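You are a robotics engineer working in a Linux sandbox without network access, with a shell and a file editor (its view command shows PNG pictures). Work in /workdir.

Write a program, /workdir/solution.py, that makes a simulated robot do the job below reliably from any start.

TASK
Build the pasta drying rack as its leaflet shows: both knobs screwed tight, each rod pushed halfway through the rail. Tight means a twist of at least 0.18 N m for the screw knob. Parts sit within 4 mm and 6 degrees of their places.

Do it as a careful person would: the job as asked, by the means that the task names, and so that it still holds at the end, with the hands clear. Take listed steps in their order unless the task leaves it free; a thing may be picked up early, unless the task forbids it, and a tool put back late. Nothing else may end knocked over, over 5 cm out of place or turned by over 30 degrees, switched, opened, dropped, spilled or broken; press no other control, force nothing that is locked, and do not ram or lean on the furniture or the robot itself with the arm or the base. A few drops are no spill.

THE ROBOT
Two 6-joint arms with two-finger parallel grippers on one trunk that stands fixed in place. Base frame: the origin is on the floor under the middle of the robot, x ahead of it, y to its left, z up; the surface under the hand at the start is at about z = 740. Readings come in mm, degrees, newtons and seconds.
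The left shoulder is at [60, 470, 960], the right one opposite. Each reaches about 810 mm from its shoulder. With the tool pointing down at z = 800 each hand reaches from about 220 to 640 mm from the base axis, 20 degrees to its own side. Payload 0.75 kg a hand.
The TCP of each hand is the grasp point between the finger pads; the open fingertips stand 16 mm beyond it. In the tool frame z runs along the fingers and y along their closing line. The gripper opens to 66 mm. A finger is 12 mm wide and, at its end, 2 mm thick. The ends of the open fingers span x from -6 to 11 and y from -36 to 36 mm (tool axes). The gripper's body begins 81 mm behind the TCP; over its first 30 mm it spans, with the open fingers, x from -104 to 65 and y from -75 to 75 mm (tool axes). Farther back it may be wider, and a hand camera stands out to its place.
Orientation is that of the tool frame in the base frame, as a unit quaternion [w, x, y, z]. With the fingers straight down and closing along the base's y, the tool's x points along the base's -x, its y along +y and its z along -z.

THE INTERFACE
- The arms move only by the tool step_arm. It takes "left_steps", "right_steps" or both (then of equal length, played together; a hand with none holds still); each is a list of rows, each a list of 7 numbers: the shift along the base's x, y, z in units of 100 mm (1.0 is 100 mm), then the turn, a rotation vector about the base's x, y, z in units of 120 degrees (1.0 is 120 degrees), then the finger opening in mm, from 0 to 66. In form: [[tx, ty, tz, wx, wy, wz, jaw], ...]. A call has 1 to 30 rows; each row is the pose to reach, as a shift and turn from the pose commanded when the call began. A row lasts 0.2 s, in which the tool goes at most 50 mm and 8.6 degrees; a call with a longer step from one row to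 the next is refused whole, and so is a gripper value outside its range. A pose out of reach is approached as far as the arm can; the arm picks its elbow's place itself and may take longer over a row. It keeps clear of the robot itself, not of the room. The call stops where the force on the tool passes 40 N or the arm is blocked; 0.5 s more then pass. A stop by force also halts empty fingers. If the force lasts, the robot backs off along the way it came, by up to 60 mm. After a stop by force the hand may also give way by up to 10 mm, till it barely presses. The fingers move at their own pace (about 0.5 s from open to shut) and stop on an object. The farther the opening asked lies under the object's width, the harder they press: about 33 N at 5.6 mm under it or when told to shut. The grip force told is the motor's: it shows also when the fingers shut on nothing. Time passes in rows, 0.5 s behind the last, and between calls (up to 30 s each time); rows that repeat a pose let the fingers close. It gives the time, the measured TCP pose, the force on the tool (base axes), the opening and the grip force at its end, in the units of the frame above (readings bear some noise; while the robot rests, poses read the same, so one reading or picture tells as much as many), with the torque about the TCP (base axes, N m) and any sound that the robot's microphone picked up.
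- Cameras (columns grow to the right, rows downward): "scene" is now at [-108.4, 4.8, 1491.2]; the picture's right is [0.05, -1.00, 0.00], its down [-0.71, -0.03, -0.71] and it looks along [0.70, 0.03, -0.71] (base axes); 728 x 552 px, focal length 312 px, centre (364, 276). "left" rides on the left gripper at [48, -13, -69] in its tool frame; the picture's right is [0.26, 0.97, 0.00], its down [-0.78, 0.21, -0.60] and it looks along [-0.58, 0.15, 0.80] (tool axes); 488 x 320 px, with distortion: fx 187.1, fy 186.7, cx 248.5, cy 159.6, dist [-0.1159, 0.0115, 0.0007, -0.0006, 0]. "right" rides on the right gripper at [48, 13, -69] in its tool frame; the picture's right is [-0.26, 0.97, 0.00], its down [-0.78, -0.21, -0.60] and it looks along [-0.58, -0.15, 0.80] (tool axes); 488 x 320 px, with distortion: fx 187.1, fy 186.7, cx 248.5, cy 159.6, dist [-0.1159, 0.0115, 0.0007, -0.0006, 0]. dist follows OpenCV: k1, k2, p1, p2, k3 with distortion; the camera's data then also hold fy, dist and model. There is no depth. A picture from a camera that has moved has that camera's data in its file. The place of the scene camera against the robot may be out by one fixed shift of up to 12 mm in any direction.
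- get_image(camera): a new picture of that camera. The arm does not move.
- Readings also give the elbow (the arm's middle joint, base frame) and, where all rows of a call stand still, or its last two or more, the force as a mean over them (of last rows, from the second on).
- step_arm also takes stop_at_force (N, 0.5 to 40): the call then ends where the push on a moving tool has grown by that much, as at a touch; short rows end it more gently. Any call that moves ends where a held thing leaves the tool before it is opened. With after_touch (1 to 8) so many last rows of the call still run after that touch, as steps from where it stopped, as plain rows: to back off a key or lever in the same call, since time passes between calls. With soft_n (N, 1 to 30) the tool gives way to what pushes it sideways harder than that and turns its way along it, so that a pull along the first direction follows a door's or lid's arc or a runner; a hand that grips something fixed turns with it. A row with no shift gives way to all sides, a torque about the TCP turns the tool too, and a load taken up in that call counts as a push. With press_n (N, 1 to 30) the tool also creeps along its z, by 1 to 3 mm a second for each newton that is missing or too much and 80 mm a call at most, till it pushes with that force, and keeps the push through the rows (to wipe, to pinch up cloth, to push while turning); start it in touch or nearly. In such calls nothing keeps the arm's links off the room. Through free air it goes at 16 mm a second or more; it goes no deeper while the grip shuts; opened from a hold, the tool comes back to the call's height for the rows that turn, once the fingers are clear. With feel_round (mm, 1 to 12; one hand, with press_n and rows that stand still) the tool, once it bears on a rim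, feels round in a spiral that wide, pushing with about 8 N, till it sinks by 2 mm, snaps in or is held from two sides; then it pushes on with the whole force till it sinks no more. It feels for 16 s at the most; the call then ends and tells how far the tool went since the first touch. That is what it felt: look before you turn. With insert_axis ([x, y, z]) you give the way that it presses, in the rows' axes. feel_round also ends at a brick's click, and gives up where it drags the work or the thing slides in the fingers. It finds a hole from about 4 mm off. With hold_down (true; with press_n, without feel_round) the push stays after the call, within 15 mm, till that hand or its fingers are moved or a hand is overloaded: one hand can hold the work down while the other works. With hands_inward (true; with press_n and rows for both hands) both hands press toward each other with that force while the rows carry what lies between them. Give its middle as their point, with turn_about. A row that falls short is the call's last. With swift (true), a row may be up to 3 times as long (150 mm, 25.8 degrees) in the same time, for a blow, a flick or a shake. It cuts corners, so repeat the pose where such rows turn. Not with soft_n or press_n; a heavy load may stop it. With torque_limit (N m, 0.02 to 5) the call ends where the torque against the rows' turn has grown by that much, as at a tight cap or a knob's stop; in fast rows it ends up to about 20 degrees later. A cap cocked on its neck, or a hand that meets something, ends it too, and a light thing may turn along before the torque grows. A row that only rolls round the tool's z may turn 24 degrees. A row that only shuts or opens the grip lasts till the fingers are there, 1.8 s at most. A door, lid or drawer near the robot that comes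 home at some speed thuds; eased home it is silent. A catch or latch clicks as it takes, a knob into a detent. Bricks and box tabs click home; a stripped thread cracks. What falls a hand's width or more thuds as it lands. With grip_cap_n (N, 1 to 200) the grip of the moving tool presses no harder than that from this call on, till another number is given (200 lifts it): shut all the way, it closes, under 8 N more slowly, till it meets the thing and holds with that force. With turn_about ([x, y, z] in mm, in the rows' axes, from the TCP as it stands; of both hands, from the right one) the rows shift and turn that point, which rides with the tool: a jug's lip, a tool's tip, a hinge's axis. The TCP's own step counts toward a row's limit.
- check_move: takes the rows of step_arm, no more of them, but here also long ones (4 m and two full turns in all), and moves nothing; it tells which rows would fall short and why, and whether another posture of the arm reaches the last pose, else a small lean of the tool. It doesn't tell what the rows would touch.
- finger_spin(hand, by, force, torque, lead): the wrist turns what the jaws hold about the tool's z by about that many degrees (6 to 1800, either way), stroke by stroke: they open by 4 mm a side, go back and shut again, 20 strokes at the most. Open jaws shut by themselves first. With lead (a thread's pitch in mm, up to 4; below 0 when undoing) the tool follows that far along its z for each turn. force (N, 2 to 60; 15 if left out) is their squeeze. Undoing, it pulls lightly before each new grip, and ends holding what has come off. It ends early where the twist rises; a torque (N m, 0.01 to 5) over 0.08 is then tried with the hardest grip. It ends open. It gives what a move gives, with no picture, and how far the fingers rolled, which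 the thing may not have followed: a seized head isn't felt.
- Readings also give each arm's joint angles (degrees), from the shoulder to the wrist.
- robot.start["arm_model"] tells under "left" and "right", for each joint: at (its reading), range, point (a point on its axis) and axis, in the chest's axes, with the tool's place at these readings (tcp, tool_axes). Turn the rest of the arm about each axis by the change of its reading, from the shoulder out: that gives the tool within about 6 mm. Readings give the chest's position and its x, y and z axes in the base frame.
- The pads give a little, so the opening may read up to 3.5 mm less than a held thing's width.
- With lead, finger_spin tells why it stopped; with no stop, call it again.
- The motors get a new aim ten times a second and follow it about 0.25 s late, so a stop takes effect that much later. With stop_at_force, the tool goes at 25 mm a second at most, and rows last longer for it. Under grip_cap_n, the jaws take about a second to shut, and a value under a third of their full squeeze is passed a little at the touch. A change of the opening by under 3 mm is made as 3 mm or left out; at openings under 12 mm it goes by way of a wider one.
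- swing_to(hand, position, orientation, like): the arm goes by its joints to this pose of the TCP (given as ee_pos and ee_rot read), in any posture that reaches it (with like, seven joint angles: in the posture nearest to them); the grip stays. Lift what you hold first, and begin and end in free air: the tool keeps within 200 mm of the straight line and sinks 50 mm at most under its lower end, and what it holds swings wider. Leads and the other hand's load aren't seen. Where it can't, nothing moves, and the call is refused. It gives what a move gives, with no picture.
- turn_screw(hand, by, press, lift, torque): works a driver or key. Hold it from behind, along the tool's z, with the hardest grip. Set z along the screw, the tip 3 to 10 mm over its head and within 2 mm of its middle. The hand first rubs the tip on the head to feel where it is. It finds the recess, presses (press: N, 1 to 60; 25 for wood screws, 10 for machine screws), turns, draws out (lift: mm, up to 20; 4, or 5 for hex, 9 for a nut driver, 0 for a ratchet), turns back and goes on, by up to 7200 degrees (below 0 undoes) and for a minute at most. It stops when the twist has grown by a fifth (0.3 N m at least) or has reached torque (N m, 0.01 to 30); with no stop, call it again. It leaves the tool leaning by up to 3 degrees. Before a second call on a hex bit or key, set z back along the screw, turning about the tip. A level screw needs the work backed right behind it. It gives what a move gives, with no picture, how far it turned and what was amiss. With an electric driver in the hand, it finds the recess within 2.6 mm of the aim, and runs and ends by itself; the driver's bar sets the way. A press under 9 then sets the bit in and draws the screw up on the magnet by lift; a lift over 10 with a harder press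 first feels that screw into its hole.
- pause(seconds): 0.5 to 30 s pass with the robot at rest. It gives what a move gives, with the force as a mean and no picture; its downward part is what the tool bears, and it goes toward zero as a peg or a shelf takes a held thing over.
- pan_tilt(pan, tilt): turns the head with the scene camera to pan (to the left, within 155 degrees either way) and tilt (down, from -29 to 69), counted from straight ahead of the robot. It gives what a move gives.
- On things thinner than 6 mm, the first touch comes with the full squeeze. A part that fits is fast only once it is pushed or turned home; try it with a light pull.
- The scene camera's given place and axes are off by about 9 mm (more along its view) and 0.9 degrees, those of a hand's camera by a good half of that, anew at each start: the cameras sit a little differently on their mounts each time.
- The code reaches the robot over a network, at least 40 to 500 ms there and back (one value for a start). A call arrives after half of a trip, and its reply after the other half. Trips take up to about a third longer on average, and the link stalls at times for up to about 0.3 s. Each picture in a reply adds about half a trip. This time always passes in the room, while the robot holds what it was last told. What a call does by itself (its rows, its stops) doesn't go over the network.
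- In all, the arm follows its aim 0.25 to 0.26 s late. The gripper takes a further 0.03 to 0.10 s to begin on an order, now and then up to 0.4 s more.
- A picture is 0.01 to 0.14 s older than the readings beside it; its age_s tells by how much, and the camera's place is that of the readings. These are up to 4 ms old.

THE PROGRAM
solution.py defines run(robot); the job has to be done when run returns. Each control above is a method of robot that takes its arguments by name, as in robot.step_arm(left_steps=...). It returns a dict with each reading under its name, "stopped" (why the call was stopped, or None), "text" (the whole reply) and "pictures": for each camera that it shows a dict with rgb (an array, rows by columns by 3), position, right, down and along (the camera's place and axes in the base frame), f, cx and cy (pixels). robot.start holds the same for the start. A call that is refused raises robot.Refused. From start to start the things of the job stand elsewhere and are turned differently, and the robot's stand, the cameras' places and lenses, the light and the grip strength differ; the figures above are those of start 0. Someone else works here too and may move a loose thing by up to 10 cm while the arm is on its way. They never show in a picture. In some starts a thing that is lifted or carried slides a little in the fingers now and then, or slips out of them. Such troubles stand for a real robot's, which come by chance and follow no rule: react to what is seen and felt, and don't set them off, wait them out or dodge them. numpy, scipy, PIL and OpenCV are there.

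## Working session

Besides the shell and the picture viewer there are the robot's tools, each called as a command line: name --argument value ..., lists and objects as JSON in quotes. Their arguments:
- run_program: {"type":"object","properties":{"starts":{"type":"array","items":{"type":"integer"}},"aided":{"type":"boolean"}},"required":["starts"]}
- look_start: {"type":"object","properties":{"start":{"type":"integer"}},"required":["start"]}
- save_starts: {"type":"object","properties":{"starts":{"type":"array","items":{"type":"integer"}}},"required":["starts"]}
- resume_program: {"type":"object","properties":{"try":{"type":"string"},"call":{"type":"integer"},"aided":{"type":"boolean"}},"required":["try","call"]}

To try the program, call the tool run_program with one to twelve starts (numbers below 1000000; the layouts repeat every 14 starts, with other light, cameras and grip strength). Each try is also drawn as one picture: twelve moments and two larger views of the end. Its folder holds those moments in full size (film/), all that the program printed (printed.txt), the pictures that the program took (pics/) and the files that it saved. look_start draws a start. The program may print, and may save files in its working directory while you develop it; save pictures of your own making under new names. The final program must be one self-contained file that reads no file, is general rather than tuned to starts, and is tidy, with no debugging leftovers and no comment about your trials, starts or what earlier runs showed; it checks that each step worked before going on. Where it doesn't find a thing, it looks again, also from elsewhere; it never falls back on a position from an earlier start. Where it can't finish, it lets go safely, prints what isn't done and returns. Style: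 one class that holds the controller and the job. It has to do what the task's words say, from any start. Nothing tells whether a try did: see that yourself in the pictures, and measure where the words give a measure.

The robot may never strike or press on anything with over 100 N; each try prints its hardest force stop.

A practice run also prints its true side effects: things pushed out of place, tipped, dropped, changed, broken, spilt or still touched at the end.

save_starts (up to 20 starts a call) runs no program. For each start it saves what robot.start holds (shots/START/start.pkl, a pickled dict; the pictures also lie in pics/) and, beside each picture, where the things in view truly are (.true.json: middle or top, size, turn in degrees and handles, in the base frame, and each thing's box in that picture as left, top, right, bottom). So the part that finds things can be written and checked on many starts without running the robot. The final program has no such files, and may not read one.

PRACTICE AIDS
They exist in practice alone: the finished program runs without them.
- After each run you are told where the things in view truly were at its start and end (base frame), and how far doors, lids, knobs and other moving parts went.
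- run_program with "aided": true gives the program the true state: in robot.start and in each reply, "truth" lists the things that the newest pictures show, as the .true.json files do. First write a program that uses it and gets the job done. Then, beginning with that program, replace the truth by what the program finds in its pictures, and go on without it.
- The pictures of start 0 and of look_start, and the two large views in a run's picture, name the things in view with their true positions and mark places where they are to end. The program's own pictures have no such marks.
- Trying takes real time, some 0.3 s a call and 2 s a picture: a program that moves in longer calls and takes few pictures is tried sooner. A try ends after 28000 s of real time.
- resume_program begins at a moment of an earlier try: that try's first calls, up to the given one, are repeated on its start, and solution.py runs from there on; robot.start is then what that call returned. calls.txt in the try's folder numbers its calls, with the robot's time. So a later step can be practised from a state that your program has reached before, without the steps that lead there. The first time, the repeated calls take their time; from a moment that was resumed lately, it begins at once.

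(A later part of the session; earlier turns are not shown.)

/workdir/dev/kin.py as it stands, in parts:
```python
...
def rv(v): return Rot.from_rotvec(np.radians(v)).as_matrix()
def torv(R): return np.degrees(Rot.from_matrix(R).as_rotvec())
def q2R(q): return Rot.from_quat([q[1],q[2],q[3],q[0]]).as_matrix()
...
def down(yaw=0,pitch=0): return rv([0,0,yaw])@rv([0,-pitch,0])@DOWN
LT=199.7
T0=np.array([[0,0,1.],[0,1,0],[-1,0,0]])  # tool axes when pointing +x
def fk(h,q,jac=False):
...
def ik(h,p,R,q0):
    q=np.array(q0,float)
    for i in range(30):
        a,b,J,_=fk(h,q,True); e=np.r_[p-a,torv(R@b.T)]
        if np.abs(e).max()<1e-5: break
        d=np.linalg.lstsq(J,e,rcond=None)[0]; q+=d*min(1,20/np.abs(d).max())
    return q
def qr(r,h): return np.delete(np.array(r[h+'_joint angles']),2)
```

```bash
cd /workdir/dev; cat > t2.py <<'E'
import pickle,glob,sys; from kin import *
np.set_printoptions(suppress=True,linewidth=200,precision=2)
log=pickle.load(open(sorted(glob.glob('../runs/*/log.pkl'))[-1],'rb'))
for l in log:
    h=l['h'];r=l['r'];q=qr(r,h); p,R,J,_=fk(h,q,True)
    W=np.r_[r[h+'_wrist_force'],r[h+'_wrist_torque']]
    tau=(J[:3].T@W[:3])*180/np.pi/1000+J[3:].T@W[3:]
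    print(h[0],l['tag'],'%.1f'%r['time'],'q',q,'e',q-l['qc'],'tau',tau)
E
python3 t2.py | head -125
```

```text
l start 2.5 q [34.   7.6 92.8 -5.7 71.9 35.3] e [-0.07  0.24 -0.06  0.19  0.34 -0.23] tau [-0.1  -1.24 -1.09 -0.08 -0.02  0.  ]
l 0 3.7 q [34.3  7.7 92.9 -5.8 71.9 35.6] e [-0.07  0.34  0.04  0.09  0.34  0.07] tau [-0.21 -1.13 -0.64 -0.11  0.21 -0.02]
l 0 4.9 q [34.4  7.7 93.  -5.7 71.7 35.4] e [-0.27  0.34  0.14  0.19  0.14 -0.13] tau [ 0.31 -0.59 -0.63  0.05 -0.02  0.01]
l 0 6.1 q [34.7  7.7 93.  -5.7 71.7 35.5] e [-0.27  0.34  0.14  0.19  0.14 -0.03] tau [ 0.3  -0.92 -1.04  0.1  -0.14  0.02]
l 0 7.3 q [35.3  7.7 93.  -5.9 71.7 35.5] e [ 0.03  0.34  0.14 -0.01  0.14 -0.03] tau [-0.17 -0.58 -0.9  -0.16 -0.27 -0.02]
l 0 8.6 q [35.4  7.7 93.1 -5.9 71.7 35.5] e [-0.17  0.34  0.24 -0.01  0.14 -0.03] tau [-0.3  -0.59 -0.53 -0.17 -0.    0.02]
l 0 9.8 q [36.   7.8 93.1 -5.9 71.7 35.5] e [-0.07  0.44  0.24 -0.01  0.14 -0.03] tau [ 0.38 -0.24  0.18  0.06  0.28 -0.08]
l 0 11.0 q [36.9  7.8 93.  -5.9 71.7 35.5] e [-0.17  0.44  0.14 -0.01  0.14 -0.03] tau [ 0.1  -0.7  -0.15 -0.    0.28 -0.03]
l 0 12.2 q [37.1  7.8 93.1 -5.8 71.7 35.4] e [-0.17  0.44  0.24  0.09  0.14 -0.13] tau [-0.09 -0.52  0.24 -0.07  0.47 -0.  ]
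l 0 13.4 q [37.3  7.8 93.1 -5.8 71.7 35.5] e [-0.17  0.44  0.24  0.09  0.14 -0.03] tau [ 0.06 -0.48 -0.07 -0.02  0.26  0.  ]
l 0 14.6 q [37.1  7.8 93.1 -5.8 71.7 35.2] e [ 0.03  0.44  0.24  0.09  0.14 -0.33] tau [ 0.64 -0.25  0.66  0.31  0.57  0.04]
l 0 15.8 q [36.8  7.8 93.1 -5.8 71.7 35.2] e [ 0.13  0.44  0.24  0.09  0.14 -0.33] tau [0.04 0.   0.86 0.06 0.51 0.02]
l 0 17.0 q [36.3  7.8 93.1 -5.7 71.7 35.3] e [ 0.03  0.44  0.24  0.19  0.14 -0.23] tau [-0.08  0.16  1.35  0.    0.77 -0.01]
l 0 18.2 q [35.9  7.8 93.  -5.7 71.7 35.3] e [ 0.03  0.44  0.14  0.19  0.14 -0.23] tau [ 0.06 -0.12  0.51  0.04  0.35 -0.  ]
l 0 19.4 q [35.5  7.9 93.1 -5.7 71.7 35.3] e [ 0.03  0.54  0.24  0.19  0.14 -0.23] tau [ 0.3  -0.33  0.41  0.12  0.39 -0.02]
l 0 20.6 q [35.3  7.9 93.1 -5.8 71.5 35.4] e [ 0.23  0.54  0.24  0.09 -0.06 -0.13] tau [ 0.12 -0.76 -1.37 -0.02 -0.44 -0.05]
l 0 21.8 q [34.1  7.9 93.1 -5.8 71.5 35.3] e [ 0.03  0.54  0.24  0.09 -0.06 -0.23] tau [ 0.11 -0.25  0.45 -0.01  0.37 -0.04]
l 0 23.0 q [33.9  7.9 93.1 -5.7 71.5 35.3] e [ 0.03  0.54  0.24  0.19 -0.06 -0.23] tau [ 0.08 -0.07  0.28  0.02  0.18  0.  ]
l 0 24.2 q [33.7  7.9 93.1 -5.7 71.5 35.3] e [ 0.03  0.54  0.24  0.19 -0.06 -0.23] tau [ 0.33 -0.08  0.8   0.14  0.49 -0.04]
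l 0 25.4 q [33.8  7.9 93.1 -5.7 71.5 35.3] e [-0.27  0.54  0.24  0.19 -0.06 -0.23] tau [ 0.11 -0.26  0.49  0.04  0.41  0.  ]
l 1 26.6 q [34.   8.  93.1 -5.9 71.5 35.6] e [-0.07  0.34  0.24 -0.01 -0.06  0.07] tau [-0.15 -0.56  0.43 -0.05  0.46 -0.  ]
l 1 27.8 q [34.1  8.2 93.1 -5.9 71.5 35.7] e [ 0.03  0.24  0.24 -0.01 -0.06  0.17] tau [-0.42 -0.76 -0.42 -0.16  0.21  0.01]
l 1 29.0 q [34.1  8.6 93.1 -5.9 71.6 35.7] e [ 0.03  0.34  0.24 -0.01  0.04  0.17] tau [-0.57  0.06  1.49 -0.14  0.92  0.06]
l 1 30.2 q [34.1  8.7 93.1 -5.9 71.6 35.7] e [ 0.03  0.14  0.24 -0.01  0.04  0.17] tau [ 0.15 -1.27 -1.09  0.01 -0.02  0.02]
l 1 31.4 q [34.1  9.1 93.2 -5.9 71.6 35.7] e [ 0.03  0.24  0.34 -0.01  0.04  0.17] tau [ 0.06 -0.09  0.99  0.1   0.66  0.01]
l 1 32.6 q [34.1  9.6 93.2 -5.9 71.6 35.7] e [ 0.03  0.24  0.34 -0.01  0.04  0.17] tau [-0.23 -0.31  0.6  -0.06  0.47  0.05]
l 1 33.8 q [34.1 10.6 93.2 -5.9 71.5 35.7] e [ 0.03  0.24  0.34 -0.01 -0.06  0.17] tau [ 0.07 -0.13  1.08  0.08  0.74 -0.04]
l 1 35.0 q [34.1 10.7 93.2 -5.9 71.5 35.7] e [ 0.03  0.14  0.34 -0.01 -0.06  0.17] tau [-0.03 -0.74 -0.16 -0.04  0.33 -0.01]
l 1 36.2 q [34.1 11.1 93.2 -5.9 71.7 35.7] e [ 0.03  0.34  0.34 -0.01  0.14  0.17] tau [0.03 0.77 2.09 0.11 0.94 0.02]
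l 1 37.4 q [34.1 11.1 93.2 -6.  71.8 35.7] e [ 0.03  0.74  0.34 -0.11  0.24  0.17] tau [ 0.15 -0.37  0.1   0.09  0.36 -0.  ]
l 1 38.6 q [34.1 11.1 93.1 -5.8 71.8 35.7] e [0.03 1.14 0.24 0.09 0.24 0.17] tau [0.24 0.38 0.78 0.14 0.26 0.03]
l 1 39.8 q [34.1 11.1 93.1 -5.8 71.8 35.7] e [0.03 1.54 0.24 0.09 0.24 0.17] tau [-0.22  0.88  0.68 -0.01 -0.01 -0.01]
l 1 41.0 q [34.  11.1 93.1 -5.9 71.8 35.7] e [-0.07  1.94  0.24 -0.01  0.24  0.17] tau [ 0.28  0.34 -1.26  0.09 -0.88 -0.  ]
l 1 42.3 q [34.  11.  93.1 -5.9 71.8 35.7] e [-0.07  2.24  0.24 -0.01  0.24  0.17] tau [-0.03  1.09 -0.38 -0.01 -0.9  -0.01]
l 1 43.5 q [34.1 10.5 93.1 -6.1 71.8 35.8] e [ 0.03  2.14  0.24 -0.21  0.24  0.27] tau [-0.08  0.76 -0.82 -0.06 -0.98 -0.03]
l 1 44.7 q [34.1  9.4 93.1 -6.  71.7 35.4] e [ 0.03  2.04  0.24 -0.11  0.14 -0.13] tau [ 0.15  0.68 -0.89  0.01 -0.98  0.01]
l 1 45.9 q [34.1  9.3 93.  -6.  71.7 35.4] e [ 0.03  2.14  0.14 -0.11  0.14 -0.13] tau [ 0.19  0.82 -0.9   0.03 -1.07 -0.04]
l 1 47.1 q [34.1  9.  93.1 -6.  71.8 35.4] e [ 0.03  2.04  0.24 -0.11  0.24 -0.13] tau [ 0.04  0.38 -1.89 -0.07 -1.52  0.04]
l 1 48.3 q [34.1  8.9 93.2 -6.  71.5 35.4] e [ 0.03  1.54  0.34 -0.11 -0.06 -0.13] tau [ 0.15 -0.65 -2.68 -0.1  -1.45 -0.  ]
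l 2 49.5 q [34.1  8.9 93.2 -5.8 71.6 35.4] e [ 0.03  1.54  0.04  0.09  0.04 -0.13] tau [ 0.39  0.18 -1.21  0.1  -1.1   0.02]
l 2 50.7 q [34.1  8.9 93.6 -5.8 71.5 35.4] e [ 0.03  1.54  0.14  0.09 -0.06 -0.13] tau [ 0.48 -0.53 -2.41  0.12 -1.3  -0.01]
l 2 51.9 q [34.1  8.9 93.7 -5.6 71.5 35.4] e [ 0.03  1.54 -0.06  0.29 -0.06 -0.13] tau [ 0.39 -0.39 -2.42  0.01 -1.59 -0.01]
l 2 53.1 q [34.1  8.9 93.9 -5.7 71.6 35.4] e [ 0.03  1.54 -0.16  0.19  0.04 -0.13] tau [-0.13 -0.85 -2.41 -0.15 -1.39 -0.02]
l 2 54.3 q [34.1  8.8 94.4 -5.8 71.6 35.4] e [ 0.03  1.44  0.04  0.09  0.04 -0.13] tau [ 0.1  -0.4  -2.29 -0.06 -1.43  0.  ]
l 2 55.5 q [34.1  8.8 95.  -5.9 71.6 35.4] e [ 0.03  1.44  0.14 -0.01  0.04 -0.13] tau [ 0.28 -0.5  -2.24  0.08 -1.31 -0.01]
l 2 56.7 q [34.1  8.8 95.9 -5.9 71.6 35.4] e [ 0.03  1.44  0.04 -0.01  0.04 -0.13] tau [ 0.12 -0.46 -2.04 -0.11 -1.15 -0.01]
l 2 57.9 q [34.1  8.8 96.1 -6.  71.6 35.4] e [ 0.03  1.44  0.04 -0.11  0.04 -0.13] tau [ 0.17 -0.31 -1.82  0.04 -1.26  0.03]
l 2 59.1 q [34.1  8.8 96.3 -6.  71.6 35.5] e [ 0.03  1.44  0.04 -0.11  0.04 -0.03] tau [-0.11 -0.45 -2.14 -0.1  -1.24 -0.  ]
l 2 60.3 q [34.1  8.8 96.3 -6.  71.6 35.5] e [ 0.03  1.44  0.44 -0.11  0.04 -0.03] tau [-0.25  0.62 -0.02 -0.09 -0.29  0.01]
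l 2 61.5 q [34.1  8.8 96.2 -5.7 71.6 35.4] e [ 0.03  1.44  0.74  0.19  0.04 -0.13] tau [-0.41  1.63  1.9  -0.1   0.47  0.03]
l 2 62.7 q [34.1  8.7 95.8 -5.7 71.7 35.4] e [ 0.03  1.34  0.74  0.19  0.14 -0.13] tau [0.3  1.29 1.93 0.24 0.68 0.01]
l 2 63.9 q [34.1  8.7 95.5 -5.7 71.7 35.4] e [ 0.03  1.34  0.84  0.19  0.14 -0.13] tau [-0.13  1.51  1.93  0.04  0.62  0.03]
l 2 65.1 q [34.1  8.7 95.1 -5.7 71.7 35.4] e [ 0.03  1.34  0.84  0.19  0.14 -0.13] tau [0.18 1.08 1.49 0.16 0.47 0.02]
l 2 66.3 q [34.   8.7 94.5 -5.7 71.7 35.4] e [-0.07  1.34  0.64  0.19  0.14 -0.13] tau [-0.31  1.49  2.12 -0.05  0.67 -0.02]
l 2 67.5 q [34.   8.7 93.5 -5.9 71.8 35.4] e [-0.07  1.34  0.64 -0.01  0.24 -0.13] tau [0.32 1.34 1.88 0.31 0.68 0.01]
l 2 68.7 q [34.1  8.6 93.1 -5.9 71.8 35.4] e [ 0.03  1.24  0.44 -0.01  0.24 -0.13] tau [-0.37  1.08  1.83 -0.02  0.63 -0.01]
l 2 69.9 q [34.   8.6 93.1 -5.7 71.8 35.4] e [-0.07  1.24  0.64  0.19  0.24 -0.13] tau [0.39 0.62 0.36 0.18 0.1  0.01]
l 2 71.1 q [34.   8.6 93.1 -5.7 71.8 35.4] e [-0.07  1.24  0.24  0.19  0.24 -0.13] tau [ 0.33 -0.21 -1.85  0.07 -1.04 -0.03]
l 3 72.3 q [34.   8.6 93.1 -5.7 71.7 35.4] e [-0.07  1.24  0.24 -0.11  0.14 -0.13] tau [-0.31  0.29 -0.66 -0.16 -0.49 -0.01]
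l 3 73.5 q [34.1  8.6 93.1 -5.5 71.8 35.4] e [ 0.03  1.24  0.24 -0.21  0.24 -0.13] tau [-0.04  0.81  0.69 -0.07 -0.05 -0.08]
l 3 74.8 q [34.   8.6 93.1 -4.9 71.8 35.4] e [-0.07  1.24  0.24  0.09  0.24 -0.13] tau [-0.09  0.26 -0.61 -0.1  -0.49 -0.  ]
l 3 75.9 q [34.1  8.6 93.1 -4.9 71.8 35.4] e [ 0.03  1.24  0.24 -0.21  0.24 -0.13] tau [-0.5   0.13 -0.87 -0.29 -0.59 -0.01]
l 3 77.1 q [34.1  8.6 93.2 -4.4 71.7 35.4] e [ 0.03  1.24  0.34 -0.01  0.14 -0.13] tau [ 0.19 -0.27 -1.23 -0.03 -0.59 -0.03]
l 3 78.3 q [34.1  8.6 93.2 -3.8 71.7 35.4] e [ 0.03  1.24  0.34  0.09  0.14 -0.13] tau [ 0.28  0.06 -1.13  0.12 -0.66  0.03]
l 3 79.5 q [34.1  8.5 93.2 -2.8 71.6 35.4] e [ 0.03  1.14  0.34  0.09  0.04 -0.13] tau [ 0.02 -0.01 -0.82 -0.04 -0.49  0.  ]
l 3 80.8 q [34.1  8.5 93.2 -2.7 71.7 35.4] e [ 0.03  1.14  0.34 -0.01  0.14 -0.13] tau [ 0.3   0.57  0.82  0.14  0.13 -0.01]
l 3 82.0 q [34.1  8.5 93.2 -2.7 71.7 35.4] e [ 0.03  1.14  0.34 -0.21  0.14 -0.13] tau [ 0.2   0.55  0.41  0.05 -0.13  0.  ]
l 3 83.2 q [34.1  8.5 93.2 -2.7 71.7 35.4] e [ 0.03  1.14  0.34  0.19  0.14 -0.13] tau [ 0.43 -0.05 -0.67  0.14 -0.44  0.  ]
l 3 84.4 q [34.1  8.5 93.2 -3.1 71.7 35.4] e [ 0.03  1.14  0.34  0.19  0.14 -0.13] tau [ 0.1  -0.12 -1.01  0.05 -0.6  -0.01]
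l 3 85.6 q [34.1  8.5 93.2 -3.5 71.7 35.4] e [ 0.03  1.14  0.34  0.19  0.14 -0.13] tau [-0.02  0.17 -0.54  0.02 -0.4   0.01]
l 3 86.9 q [34.1  8.5 93.2 -3.8 71.7 35.4] e [ 0.03  1.14  0.34  0.29  0.14 -0.13] tau [ 0.1  -0.13 -0.6   0.05 -0.44  0.01]
l 3 88.1 q [34.1  8.5 93.2 -4.3 71.7 35.4] e [ 0.03  1.14  0.34  0.19  0.14 -0.13] tau [ 0.18  0.66  0.46  0.11  0.03 -0.02]
l 3 89.3 q [34.1  8.5 93.2 -4.7 71.7 35.4] e [ 0.03  1.14  0.34  0.19  0.14 -0.13] tau [ 0.27 -0.33 -0.41  0.14 -0.14 -0.  ]
l 3 90.5 q [34.1  8.5 93.2 -5.8 71.7 35.6] e [0.03 1.14 0.34 0.09 0.14 0.07] tau [ 0.01 -0.24 -0.62  0.07 -0.19  0.03]
l 3 91.7 q [34.1  8.5 93.2 -5.8 71.7 35.6] e [0.03 1.14 0.34 0.29 0.14 0.07] tau [ 0.19 -0.04 -0.39  0.12 -0.16  0.03]
l 3 92.9 q [34.1  8.5 93.2 -6.2 71.7 35.6] e [0.03 1.14 0.34 0.09 0.14 0.07] tau [-0.07  0.5   0.31  0.05  0.    0.  ]
l 3 94.1 q [34.1  8.4 93.2 -6.1 71.7 35.6] e [ 0.03  1.04  0.34 -0.21  0.14  0.07] tau [-0.05  0.61  0.27 -0.04 -0.17 -0.01]
l 4 95.3 q [34.1  8.4 93.2 -6.1 71.7 35.6] e [ 0.03  1.04  0.34 -0.21 -0.16  0.07] tau [-0.   -0.23 -0.6  -0.08 -0.37 -0.03]
l 4 96.5 q [34.1  8.4 93.2 -6.  72.4 35.6] e [ 0.03  1.04  0.34 -0.11  0.24  0.07] tau [-0.09  0.53  0.83 -0.03  0.17 -0.  ]
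l 4 97.7 q [34.1  8.4 93.2 -6.  72.4 35.6] e [ 0.03  1.04  0.34 -0.11 -0.06  0.07] tau [ 0.06  0.58  0.84  0.02  0.22 -0.  ]
l 4 98.9 q [34.1  8.4 93.1 -5.9 73.  35.6] e [ 0.03  1.04  0.24 -0.01  0.24  0.07] tau [-0.69  0.88  1.52 -0.24  0.49  0.06]
l 4 100.1 q [34.1  8.4 93.1 -5.9 73.1 35.6] e [ 0.03  1.04  0.24 -0.01  0.04  0.07] tau [0.21 0.45 0.99 0.12 0.34 0.  ]
l 4 101.3 q [34.1  8.4 93.1 -5.9 73.6 35.6] e [ 0.03  1.04  0.24 -0.01  0.04  0.07] tau [ 0.07  0.32  0.35  0.02 -0.09  0.01]
l 4 102.7 q [34.1  8.4 93.1 -5.8 74.8 35.6] e [0.03 1.04 0.24 0.09 0.24 0.07] tau [-0.05  0.72  1.34  0.05  0.42  0.01]
l 4 103.9 q [34.   8.4 93.  -5.8 74.8 35.5] e [-0.07  1.04  0.14  0.09  0.04 -0.03] tau [ 0.05  0.18  0.01  0.03 -0.17  0.02]
l 4 105.1 q [34.   8.4 93.  -5.8 74.8 35.5] e [-0.07  1.04  0.14  0.09 -0.16 -0.03] tau [ 0.31 -0.2  -0.85  0.12 -0.54 -0.01]
l 4 106.3 q [34.   8.4 93.1 -5.8 74.8 35.5] e [-0.07  1.04  0.24  0.09  0.24 -0.03] tau [-0.23  0.4   0.67 -0.03  0.17  0.01]
l 4 107.5 q [34.   8.4 93.  -5.9 74.6 35.5] e [-0.07  1.04  0.14 -0.01  0.44 -0.03] tau [ 0.04 -0.18 -0.48  0.05 -0.07  0.02]
l 4 108.7 q [34.   8.4 93.  -5.9 74.3 35.5] e [-0.07  1.04  0.14 -0.01  0.54 -0.03] tau [0.13 0.12 0.5  0.13 0.49 0.02]
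l 4 109.9 q [34.   8.4 93.  -5.9 73.9 35.6] e [-0.07  1.04  0.14 -0.01  0.54  0.07] tau [-0.16  0.17  0.18 -0.05  0.21 -0.01]
l 4 111.1 q [34.1  8.4 93.  -5.9 73.5 35.6] e [ 0.03  1.04  0.14 -0.01  0.54  0.07] tau [ 0.17 -0.29 -0.81  0.08 -0.26  0.01]
l 4 112.3 q [34.1  8.4 93.  -5.9 73.2 35.6] e [ 0.03  1.04  0.14 -0.01  0.64  0.07] tau [0.09 0.16 0.31 0.11 0.28 0.03]
l 4 113.5 q [34.1  8.4 93.  -5.9 72.  35.4] e [ 0.03  1.04  0.14 -0.01  0.44 -0.13] tau [-0.14 -0.28 -0.79 -0.07 -0.24 -0.02]
l 4 114.7 q [34.1  8.4 93.  -5.9 71.8 35.5] e [ 0.03  1.04  0.14 -0.01  0.44 -0.03] tau [ 0.06 -0.39 -0.78  0.   -0.2  -0.04]
l 4 115.9 q [34.1  8.4 93.  -5.9 71.7 35.5] e [ 0.03  1.04  0.14 -0.01  0.54 -0.03] tau [-0.15  0.12 -0.04 -0.03  0.06  0.02]
l 4 117.1 q [34.1  8.4 93.  -5.9 71.7 35.5] e [ 0.03  1.04  0.14 -0.01  0.14 -0.03] tau [-0.21 -0.59 -0.94 -0.14 -0.21 -0.03]
l 5 118.3 q [34.1  8.4 93.1 -5.9 71.7 35.5] e [ 0.03  1.04  0.24 -0.01  0.14 -0.33] tau [ 0.33 -0.46 -1.66  0.08 -0.82 -0.01]
l 5 119.5 q [34.   8.4 93.1 -5.9 71.7 35.6] e [-0.07  1.04  0.24 -0.01  0.14 -0.53] tau [ 0.12 -0.47 -0.75 -0.03 -0.25 -0.01]
l 5 120.7 q [34.   8.4 93.1 -5.8 71.7 35.9] e [-0.07  1.04  0.24  0.09  0.14 -0.53] tau [-0.11  0.04 -0.1  -0.07 -0.07 -0.02]
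l 5 121.9 q [34.   8.4 93.1 -5.8 71.8 36.5] e [-0.07  1.04  0.24  0.09  0.24 -0.23] tau [ 0.11 -0.11 -0.44 -0.05 -0.25 -0.05]
l 5 123.1 q [34.   8.3 93.1 -5.8 71.8 36.5] e [-0.07  0.94  0.24  0.09  0.24 -0.53] tau [ 0.11  0.45  0.32  0.04  0.02 -0.04]
l 5 124.4 q [34.   8.3 93.1 -5.8 71.8 37.3] e [-0.07  0.94  0.24  0.09  0.24 -0.23] tau [ 0.41  0.4   0.23  0.12 -0.09 -0.06]
l 5 125.7 q [34.   8.3 93.1 -5.7 71.8 38.1] e [-0.07  0.94  0.24  0.19  0.24 -0.43] tau [ 0.07  0.19  0.23 -0.    0.06 -0.04]
l 5 126.9 q [34.   8.3 93.1 -5.7 71.8 38.1] e [-0.07  0.94  0.24  0.19  0.24 -0.63] tau [ 0.08  0.01 -0.12 -0.02 -0.13 -0.04]
l 5 128.1 q [34.   8.3 93.1 -5.9 71.9 38.5] e [-0.07  0.94  0.24 -0.01  0.34 -0.43] tau [-0.47  0.03  0.26 -0.17 -0.01 -0.03]
l 5 129.3 q [34.   8.3 93.  -5.9 71.9 38.5] e [-0.07  0.94  0.14 -0.01  0.34 -0.03] tau [-0.1   0.45  0.71  0.05  0.15  0.  ]
l 5 130.5 q [34.   8.3 93.1 -5.6 71.8 38.1] e [-0.07  0.94  0.24  0.29  0.24 -0.03] tau [ 0.25 -0.56 -1.15  0.02 -0.4   0.01]
l 5 131.7 q [34.   8.3 93.1 -5.6 71.8 37.7] e [-0.07  0.94  0.24  0.29  0.24 -0.03] tau [ 0.26  0.55  0.48  0.21 -0.08  0.03]
l 5 132.9 q [34.   8.3 93.1 -6.  71.7 37.6] e [-0.07  0.94  0.24 -0.11  0.14  0.27] tau [ 0.22 -0.29 -1.03  0.04 -0.47 -0.01]
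l 5 134.1 q [34.   8.3 93.1 -6.  71.8 37.4] e [-0.07  0.94  0.24 -0.11  0.24  0.47] tau [-0.5   0.48  0.93 -0.05  0.29  0.1 ]
l 5 135.3 q [34.   8.3 93.1 -6.  71.8 36.6] e [-0.07  0.94  0.24 -0.11  0.24  0.07] tau [-0.09  0.17  0.42  0.01  0.09  0.02]
l 5 136.5 q [34.1  8.3 93.  -6.  71.8 35.9] e [ 0.03  0.94  0.14 -0.11  0.24  0.37] tau [-0.4   0.42  0.64 -0.11  0.1   0.01]
l 5 137.9 q [34.1  8.3 93.  -6.  71.8 35.9] e [ 0.03  0.94  0.14 -0.11  0.24  0.57] tau [0.21 0.45 0.7  0.19 0.12 0.05]
l 5 139.1 q [34.1  8.3 93.  -6.1 71.8 35.7] e [ 0.03  0.94  0.14 -0.21  0.24  0.57] tau [-0.04  0.23  0.34  0.02  0.1   0.02]
l 5 140.3 q [34.1  8.3 93.  -5.9 71.8 35.7] e [ 0.03  0.94  0.14 -0.01  0.24  0.17] tau [ 0.17 -0.34 -0.99 -0.08 -0.36 -0.04]
l pause 141.9 q [34.1  8.3 93.1 -5.9 71.8 35.7] e [ 0.03  0.94  0.24 -0.01  0.24  0.17] tau [ 0.08  0.2  -0.25  0.01 -0.12  0.03]
l pause 143.5 q [34.1  8.3 93.1 -5.9 71.8 35.7] e [ 0.03  0.94  0.24 -0.01  0.24  0.17] tau [ 0.05 -0.38 -1.07 -0.1  -0.42  0.  ]
l pause 145.1 q [34.1  8.3 93.1 -5.9 71.7 35.7] e [ 0.03  0.94  0.24 -0.01  0.14  0.17] tau [ 0.37 -0.21 -0.72  0.1  -0.27  0.01]
l pause 146.7 q [34.1  8.3 93.1 -5.9 71.7 35.7] e [ 0.03  0.94  0.24 -0.01  0.14  0.17] tau [-0.23 -0.2  -0.63 -0.2  -0.22 -0.03]
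l pause 148.4 q [34.1  8.3 93.1 -5.9 71.7 35.7] e [ 0.03  0.94  0.24 -0.01  0.14  0.17] tau [ 0.26 -0.34 -0.56  0.08 -0.14  0.02]
l pause 150.0 q [34.1  8.3 93.1 -5.9 71.7 35.7] e [ 0.03  0.94  0.24 -0.01  0.14  0.17] tau [-0.25 -0.44 -0.47 -0.16  0.01 -0.04]
r start 153.1 q [ 30.6 -14.4 109.4  -5.   78.1  31.3] e [-0.15  1.63 -0.1   0.21  0.13 -0.15] tau [-0.29  0.04 -2.48 -0.27 -1.73  0.03]
r 0 154.3 q [ 31.7 -14.5 109.5  -5.2  78.1  31.4] e [-0.05  1.53  0.    0.01  0.13 -0.05] tau [ 0.1   0.01 -2.16 -0.04 -1.59 -0.03]
r 0 155.5 q [ 32.5 -14.6 109.7  -5.1  78.   31.4] e [-0.25  1.43  0.2   0.11  0.03 -0.05] tau [ 0.15  0.03 -2.42 -0.08 -1.46 -0.01]
r 0 156.7 q [ 33.7 -14.6 109.7  -5.3  78.   31.6] e [-0.05  1.43  0.2  -0.09  0.03  0.15] tau [-0.2  -0.14 -1.55 -0.15 -0.89 -0.  ]
```

```bash
cd /workdir/dev; cat > t3.py <<'E'
import pickle,glob,sys; from kin import *
np.set_printoptions(suppress=True,linewidth=200,precision=2)
log=pickle.load(open('../runs/004_start0/log.pkl','rb'))
for l in log[:21]+log[121:]:
    h=l['h'];r=l['r'];q=qr(r,h); p=np.array(r[h+'_ee_pos']);R=q2R(r[h+'_ee_rot'])
    q2=ik(h,p,R,q); pc,Rc=fk(h,l['qc'])
    print(h[0],l['tag'],'ik-q',np.abs(q2-q).max().round(2),'e',q2-l['qc'],'dp',(p-pc).round(1))
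E
python3 t3.py; ls -la --time-style=full-iso ../runs/004_start0 ../runs/003_start0 | cut -c30-
```

```text
l start ik-q 0.1 e [-0.11  0.25  0.02  0.11  0.24 -0.25] dp [-0.4  0.8 -2.1]
l 0 ik-q 0.1 e [-0.06  0.31 -0.    0.06  0.24  0.11] dp [-0.3  0.6 -2.4]
l 0 ik-q 0.14 e [-0.23  0.32  0.13  0.13  0.19  0.01] dp [-0.2  1.7 -3.2]
l 0 ik-q 0.19 e [-0.28  0.31  0.23  0.13 -0.05  0.04] dp [ 0.3  1.7 -3.6]
l 0 ik-q 0.13 e [-0.    0.35  0.22 -0.11  0.08  0.1 ] dp [-0.6  0.9 -3.8]
l 0 ik-q 0.08 e [-0.16  0.37  0.2   0.06  0.12 -0.03] dp [-0.3  1.4 -3.9]
l 0 ik-q 0.11 e [-0.1   0.33  0.28  0.01  0.11  0.08] dp [-0.7  1.4 -4. ]
l 0 ik-q 0.08 e [-0.11  0.44  0.18 -0.05  0.14  0.05] dp [-0.2  1.4 -4.3]
l 0 ik-q 0.12 e [-0.2   0.39  0.28  0.04  0.02 -0.09] dp [-0.1  1.8 -4.5]
l 0 ik-q 0.07 e [-0.2   0.47  0.16  0.1   0.16 -0.02] dp [-0.1  1.6 -4.5]
l 0 ik-q 0.04 e [ 0.03  0.44  0.2   0.13  0.13 -0.31] dp [-1.2  0.1 -4.5]
l 0 ik-q 0.08 e [ 0.09  0.41  0.29  0.15  0.06 -0.31] dp [-1.6 -0.2 -4.7]
l 0 ik-q 0.11 e [ 0.04  0.49  0.22  0.07  0.1  -0.16] dp [-1.1  0.2 -4.9]
l 0 ik-q 0.08 e [ 0.03  0.52  0.15  0.18  0.22 -0.27] dp [-1.3 -0.  -4.8]
l 0 ik-q 0.11 e [ 0.03  0.54  0.13  0.2   0.19 -0.21] dp [-1.2 -0.2 -4.9]
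l 0 ik-q 0.06 e [ 0.26  0.48  0.22  0.07 -0.02 -0.1 ] dp [-1.6 -1.5 -4.8]
l 0 ik-q 0.09 e [ 0.01  0.48  0.28  0.16 -0.15 -0.21] dp [-0.7 -0.3 -5.1]
l 0 ik-q 0.12 e [ 0.11  0.5   0.27  0.07 -0.1  -0.18] dp [-1.  -0.6 -5.2]
l 0 ik-q 0.15 e [ 0.08  0.54  0.27  0.14 -0.05 -0.09] dp [-1.1 -0.5 -5.5]
l 0 ik-q 0.06 e [-0.29  0.54  0.27  0.15 -0.05 -0.17] dp [ 0.3  1.8 -5.5]
l 1 ik-q 0.06 e [-0.08  0.28  0.28 -0.05 -0.11  0.1 ] dp [-0.2  1.  -3.6]
r start ik-q 0.13 e [-0.13  1.64 -0.    0.19 -0.   -0.09] dp [ 2.1  1.2 -8.8]
r 0 ik-q 0.11 e [-0.09  1.58 -0.01  0.07  0.02 -0.06] dp [ 2.1  1.  -8.4]
r 0 ik-q 0.13 e [-0.26  1.4   0.21  0.11 -0.03  0.07] dp [ 1.7 -0.1 -8.6]
r 0 ik-q 0.07 e [-0.07  1.36  0.23 -0.13  0.    0.15] dp [ 1.4 -0.  -8.5]
r 0 ik-q 0.22 e [ 0.15  1.28  0.26 -0.14 -0.08  0.06] dp [ 0.9  1.  -8.2]
r 0 ik-q 0.15 e [-0.05  1.18  0.37  0.05 -0.22 -0.13] dp [ 1.   0.5 -8.3]
r 0 ik-q 0.04 e [ 0.36  1.23  0.31 -0.11 -0.11 -0.13] dp [ 0.2  1.9 -8.2]
r 0 ik-q 0.08 e [ 0.04  1.18  0.38  0.03 -0.1  -0.2 ] dp [ 0.4  0.6 -8.4]
r 0 ik-q 0.12 e [ 0.04  1.14  0.43 -0.12 -0.14  0.36] dp [ 0.6  0.1 -8.4]
r 1 ik-q 0.15 e [-0.09  0.11  0.46 -0.08 -0.17 -0.23] dp [-0.5 -1.2 -3.1]
r 1 ik-q 0.14 e [-0.17 -0.19  0.45  0.18 -0.21 -0.31] dp [-1.  -0.9 -1.4]
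r 1 ik-q 0.11 e [-0.14 -0.12  0.35 -0.   -0.15 -0.33] dp [-0.6 -1.2 -1.3]
r 1 ik-q 0.12 e [-0.02  0.88  0.37 -0.01 -0.16 -0.21] dp [ 0.3 -0.  -6.7]
r 1 ik-q 0.06 e [-0.    1.49  0.41  0.07 -0.11 -0.22] dp [  0.6   0.6 -10.2]
r 1 ik-q 0.14 e [-0.07  1.48  0.41  0.15 -0.09 -0.12] dp [  0.7   0.6 -10.2]
r 1 ik-q 0.08 e [ 0.06  1.68  0.37 -0.07 -0.05 -0.11] dp [  1.2   0.8 -11. ]
r 1 ik-q 0.08 e [-0.    0.65  0.39  0.03 -0.09 -0.07] dp [-0.2  0.  -5.6]
r 2 ik-q 0.05 e [-0.    0.69 -0.02  0.03 -0.07 -0.16] dp [ 1.1  0.7 -3.5]
r 2 ik-q 0.06 e [-0.13  0.68 -0.15  0.12  0.09 -0.27] dp [ 1.1  0.3 -2.7]
r 2 ik-q 0.11 e [-0.19  0.6   0.12  0.19 -0.08 -0.28] dp [ 0.5 -0.  -3.8]
r 2 ik-q 0.19 e [ 0.09  0.66  0.81 -0.11 -0.04  0.04] dp [-2.  -1.1 -7.8]
r 2 ik-q 0.06 e [ 0.04  0.62  0.73 -0.01  0.09 -0.09] dp [-2.  -1.1 -7.4]
r 2 ik-q 0.16 e [0.05 0.65 0.93 0.02 0.04 0.  ] dp [-2.5 -1.1 -8.7]
r 2 ik-q 0.09 e [ 0.05  0.59  0.9   0.06  0.04 -0.17] dp [-2.4 -0.9 -8.4]
r 2 ik-q 0.03 e [-0.07  0.67  0.3   0.2   0.01 -0.17] dp [-0.3  0.2 -5.3]
r 3 ik-q 0.19 e [ 0.11  0.59  0.41 -0.36 -0.16 -0.05] dp [ 0.3 -0.6 -5.3]
r 3 ik-q 0.19 e [ 0.16  0.61  0.36 -0.02 -0.12  0.04] dp [-0.4  0.7 -5.2]
r 3 ik-q 0.08 e [ 0.07  0.56  0.38 -0.01 -0.02 -0.2 ] dp [-0.6  0.1 -5.1]
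r 3 ik-q 0.12 e [ 0.06  0.57  0.37 -0.11 -0.04 -0.05] dp [-0.3 -0.2 -5.1]
r 3 ik-q 0.23 e [ 0.04  0.63  0.29 -0.15  0.06  0.08] dp [-0.1 -0.4 -5. ]
r 3 ik-q 0.18 e [0.01 0.55 0.35 0.14 0.23 0.02] dp [-1.4 -0.2 -5.1]
r 3 ik-q 0.05 e [-0.03  0.62  0.25  0.23  0.28 -0.12] dp [-1.2  0.  -4.9]
r 3 ik-q 0.1 e [-0.06  0.64  0.21 -0.2   0.36 -0.12] dp [-0.4 -1.4 -4.7]
r 4 ik-q 0.16 e [-0.08  0.58  0.27  0.06  0.   -0.1 ] dp [-0.1 -0.3 -4.6]
r 4 ik-q 0.09 e [-0.14  0.59  0.27  0.08 -0.34 -0.19] dp [ 1.1  0.1 -4.5]
r 4 ik-q 0.09 e [-0.14  0.59  0.28  0.12 -0.16 -0.24] dp [ 0.4 -0.  -4.5]
r 4 ik-q 0.13 e [-0.04  0.6   0.27  0.11  0.18 -0.12] dp [-0.7 -0.3 -4.7]
r 4 ik-q 0.11 e [-0.12  0.61  0.3   0.13  0.05 -0.14] dp [-0.3 -0.4 -4.9]
r 4 ik-q 0.12 e [ 0.05  0.53  0.37 -0.04  0.62  0.07] dp [-2.4 -1.3 -5.2]
r 4 ik-q 0.13 e [0.07 0.52 0.35 0.01 0.4  0.02] dp [-1.8 -0.6 -5. ]
r 4 ik-q 0.12 e [ 0.05  0.56  0.32  0.   -0.19 -0.02] dp [ 0.1  0.4 -4.7]
r 5 ik-q 0.06 e [ 0.08  0.57  0.25 -0.02  0.16 -0.31] dp [-0.7  0.  -4.5]
r 5 ik-q 0.12 e [ 0.1   0.52  0.31 -0.07  0.05 -0.13] dp [-0.6  0.  -4.5]
r 5 ik-q 0.2 e [ 0.15  0.54  0.29 -0.14  0.09 -0.15] dp [-0.6  0.  -4.5]
r 5 ik-q 0.11 e [0.04 0.5  0.32 0.02 0.   0.14] dp [-0.5  0.  -4.5]
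r 5 ik-q 0.09 e [-0.05  0.58  0.22  0.22  0.16  0.09] dp [-0.7  0.1 -4.5]
r 5 ik-q 0.09 e [ 0.04  0.52  0.29 -0.07  0.07  0.54] dp [-0.4 -0.3 -4.4]
r 5 ik-q 0.08 e [ 0.03  0.51  0.29 -0.08  0.07  0.27] dp [-0.4 -0.4 -4.4]
r 5 ik-q 0.08 e [ 0.04  0.56  0.25 -0.    0.29 -0.17] dp [-1.  -0.4 -4.5]
r pause ik-q 0.08 e [ 0.04  0.56  0.25 -0.    0.29 -0.17] dp [-1.  -0.4 -4.5]
r pause ik-q 0.08 e [ 0.04  0.56  0.25 -0.    0.29 -0.17] dp [-1.  -0.4 -4.5]
r pause ik-q 0.14 e [ 0.08  0.5   0.32 -0.07  0.19 -0.11] dp [-1.  -0.4 -4.5]
r pause ik-q 0.11 e [ 0.05  0.5   0.31 -0.06  0.19 -0.14] dp [-0.9 -0.5 -4.5]
r pause ik-q 0.11 e [ 0.05  0.5   0.31 -0.06  0.19 -0.14] dp [-0.9 -0.5 -4.5]
r pause ik-q 0.11 e [ 0.05  0.5   0.31 -0.06  0.19 -0.14] dp [-0.9 -0.5 -4.5]


096 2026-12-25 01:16:23.880700728 +0000 .
096 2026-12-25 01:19:32.632708689 +0000 ..
603 1970-01-01 00:00:00.000000000 +0000 calls.txt
096 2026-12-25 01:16:23.868700728 +0000 film
700 1970-01-01 00:00:00.000000000 +0000 film.png
188 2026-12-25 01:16:02.784699838 +0000 log.pkl
096 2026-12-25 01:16:02.760495201 +0000 pics
131 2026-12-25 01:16:01.418587231 +0000 printed.txt
117 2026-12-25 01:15:02.898209324 +0000 solution.py



096 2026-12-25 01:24:17.272720695 +0000 .
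096 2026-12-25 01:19:32.632708689 +0000 ..
504 1970-01-01 00:00:00.000000000 +0000 calls.txt
096 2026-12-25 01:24:17.252720694 +0000 film
681 1970-01-01 00:00:00.000000000 +0000 film.png
855 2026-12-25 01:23:56.687482030 +0000 log.pkl
096 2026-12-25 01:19:33.178810774 +0000 pics
471 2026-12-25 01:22:28.428716104 +0000 printed.txt
559 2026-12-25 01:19:32.639348668 +0000 solution.py
```

```bash
cd /workdir
cat > dev/lib1.py <<'E'
import pickle
def ik0(h,p,R):
    s=1 if h=='right' else -1
    w=np.array(p,float)-R[:,2]*LT-[60,-470*s,960]
    r=np.hypot(w[0],w[1]); d=np.hypot(r,w[2]); a=np.hypot(59.55,300)
    if d>a+300-4: return None
    q1=np.degrees(np.arctan2(w[1],w[0]))*s
    sh=np.degrees(np.arctan2(w[2],r)+np.arccos((a*a+d*d-300**2)/(2*a*d)))
    q2=90-sh-11.227; q3=180-np.degrees(np.arccos((a*a+300**2-d*d)/(2*a*300)))+11.227
    M=(rv([0,0,q1*s])@rv([0,q2+q3-90,0])).T@R@T0.T
    e=Rot.from_matrix(M).as_euler('XYX',degrees=True)
    return np.array([q1,q2,q3,e[0]*s,e[1],e[2]*s])
class C:
    def __init__(s,robot):
        s.r=robot; s.last=robot.start
        s.cmd={h:[np.array(robot.start[h+'_ee_pos'],float),q2R(robot.start[h+'_ee_rot'])] for h in('left','right')}
        s.jaw={h:66. for h in('left','right')}
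        s.log=[]
    def pose(s,h): return np.array(s.last[h+'_ee_pos']),q2R(s.last[h+'_ee_rot'])
    def move(s,h,p=None,R=None,jaw=None,step=40,rot=8,hold=0,**kw):
        p0,R0=s.cmd[h]
        p=p0 if p is None else np.array(p,float); R=R0 if R is None else R
        if jaw is not None: s.jaw[h]=jaw
        w=torv(R@R0.T); d=p-p0
        n=int(max(1,np.ceil(np.linalg.norm(d)/step),np.ceil(np.linalg.norm(w)/rot)))
        ts=list(np.arange(1,n+1)/n)+[1.]*hold; t0=0
        while ts:
            c,ts=ts[:30],ts[30:]
            rows=[[*(d*(t-t0)/100),*(w*(t-t0)/120),s.jaw[h]] for t in c]
            s.last=s.r.step_arm(**{h+'_steps':[[float(x) for x in r] for r in rows]},**kw)
            t0=c[-1]
            if s.last['stopped']: print('STOP',s.last['stopped']); break
        s.cmd[h]=[p0+d*t0,rv(w*t0)@R0]
        pp,RR=s.pose(h)
        print(h,'cmd',s.cmd[h][0].round(1),'err',(pp-s.cmd[h][0]).round(1),torv(RR@s.cmd[h][1].T).round(1),'F',s.last[h+'_wrist_force'],s.last[h+'_wrist_torque'],'w',s.last[h+'_gripper_width'],'t',s.last['time'])
        return s.last
    def pic(s,cam):
        r=s.r.get_image(camera=cam); s.log.append(dict(cam=cam,pic=r['pictures'][cam],truth=r.get('truth'),r={k:v for k,v in s.last.items() if k not in('pictures','truth')},cmd={k:[v[0].copy(),v[1].copy()] for k,v in s.cmd.items()})); return r
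    def save(s): pickle.dump(s.log,open('log.pkl','wb'))
E
cat dev/kin.py dev/lib1.py > solution.py; cat >> solution.py <<'E'
def run(robot):
    c=C(robot); rng=np.random.default_rng(1)
    tr=robot.start['truth']; tr=tr['things'] if isinstance(tr,dict) else tr
    b=[t for t in tr if t['name']=='slate base'][0]; bc=np.array(b['centre']); ax=rv([0,0,b['yaw']])[:,0]
    posts=[np.array(t['centre'][:2]) for t in tr if t['name']=='square post']
    c.move('right',[300,-450,1100],down(0,0))
    for h in('left','right'):
        n=0; sg=1 if h=='right' else -1
        while n<16:
            R=rv([0,0,sg*40])@rv(rng.normal(size=3)*[14,14,0])@down(rng.uniform(-70,70),rng.uniform(-15,25))
            look=R@np.array([-.5,-.15*sg,.85])
            z=rng.uniform(880,1050) if h=='left' else rng.uniform(1000,1080)
            if look[2]>-.5: continue
            p=bc+rng.normal(size=3)*[30,30,0]-look*(z-760)/-look[2]
            q=ik0(h,p,R)
            if q is None or not(25<q[4]<115) or abs(q[3])>70 or abs(q[5])>140 or p[0]<200: continue
            if z<1000 and min(np.linalg.norm(p[:2]-o) for o in posts)<220: continue
            c.move(h,p,R,hold=1); c.pic(h); n+=1
        c.move(h,[300,-450*sg,1100],down(0,0))
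    c.pic('scene')
    s=min([bc+ax*130,bc-ax*130],key=lambda s:np.linalg.norm(s[:2]-[60,470]))
    yaw=(b['yaw']+45)%90-45
    c.move('left',[s[0],s[1],900],down(yaw,0))
    c.move('left',[s[0]+5,s[1],830]); c.pic('left')
    c.move('left',[s[0]+5,s[1],805]); c.pic('left')
    c.move('left',[s[0]+5,s[1],783],step=10); c.pic('left')
    c.move('left',jaw=0,hold=3); c.pic('left')
    d=np.r_[np.array([60,470])-s[:2],0]; d/=np.linalg.norm(d)
    for k in range(4):
        c.move('left',c.cmd['left'][0]+d*25,step=10)
    c.pic('left')
    for k in range(4):
        c.move('left',R=rv([0,0,10])@c.cmd['left'][1],rot=4)
    c.pic('left')
    c.move('left',jaw=66,hold=2)
    c.move('left',c.cmd['left'][0]+[0,0,100]); c.pic('left')
    c.save()
E
```

```text
(no output)
```

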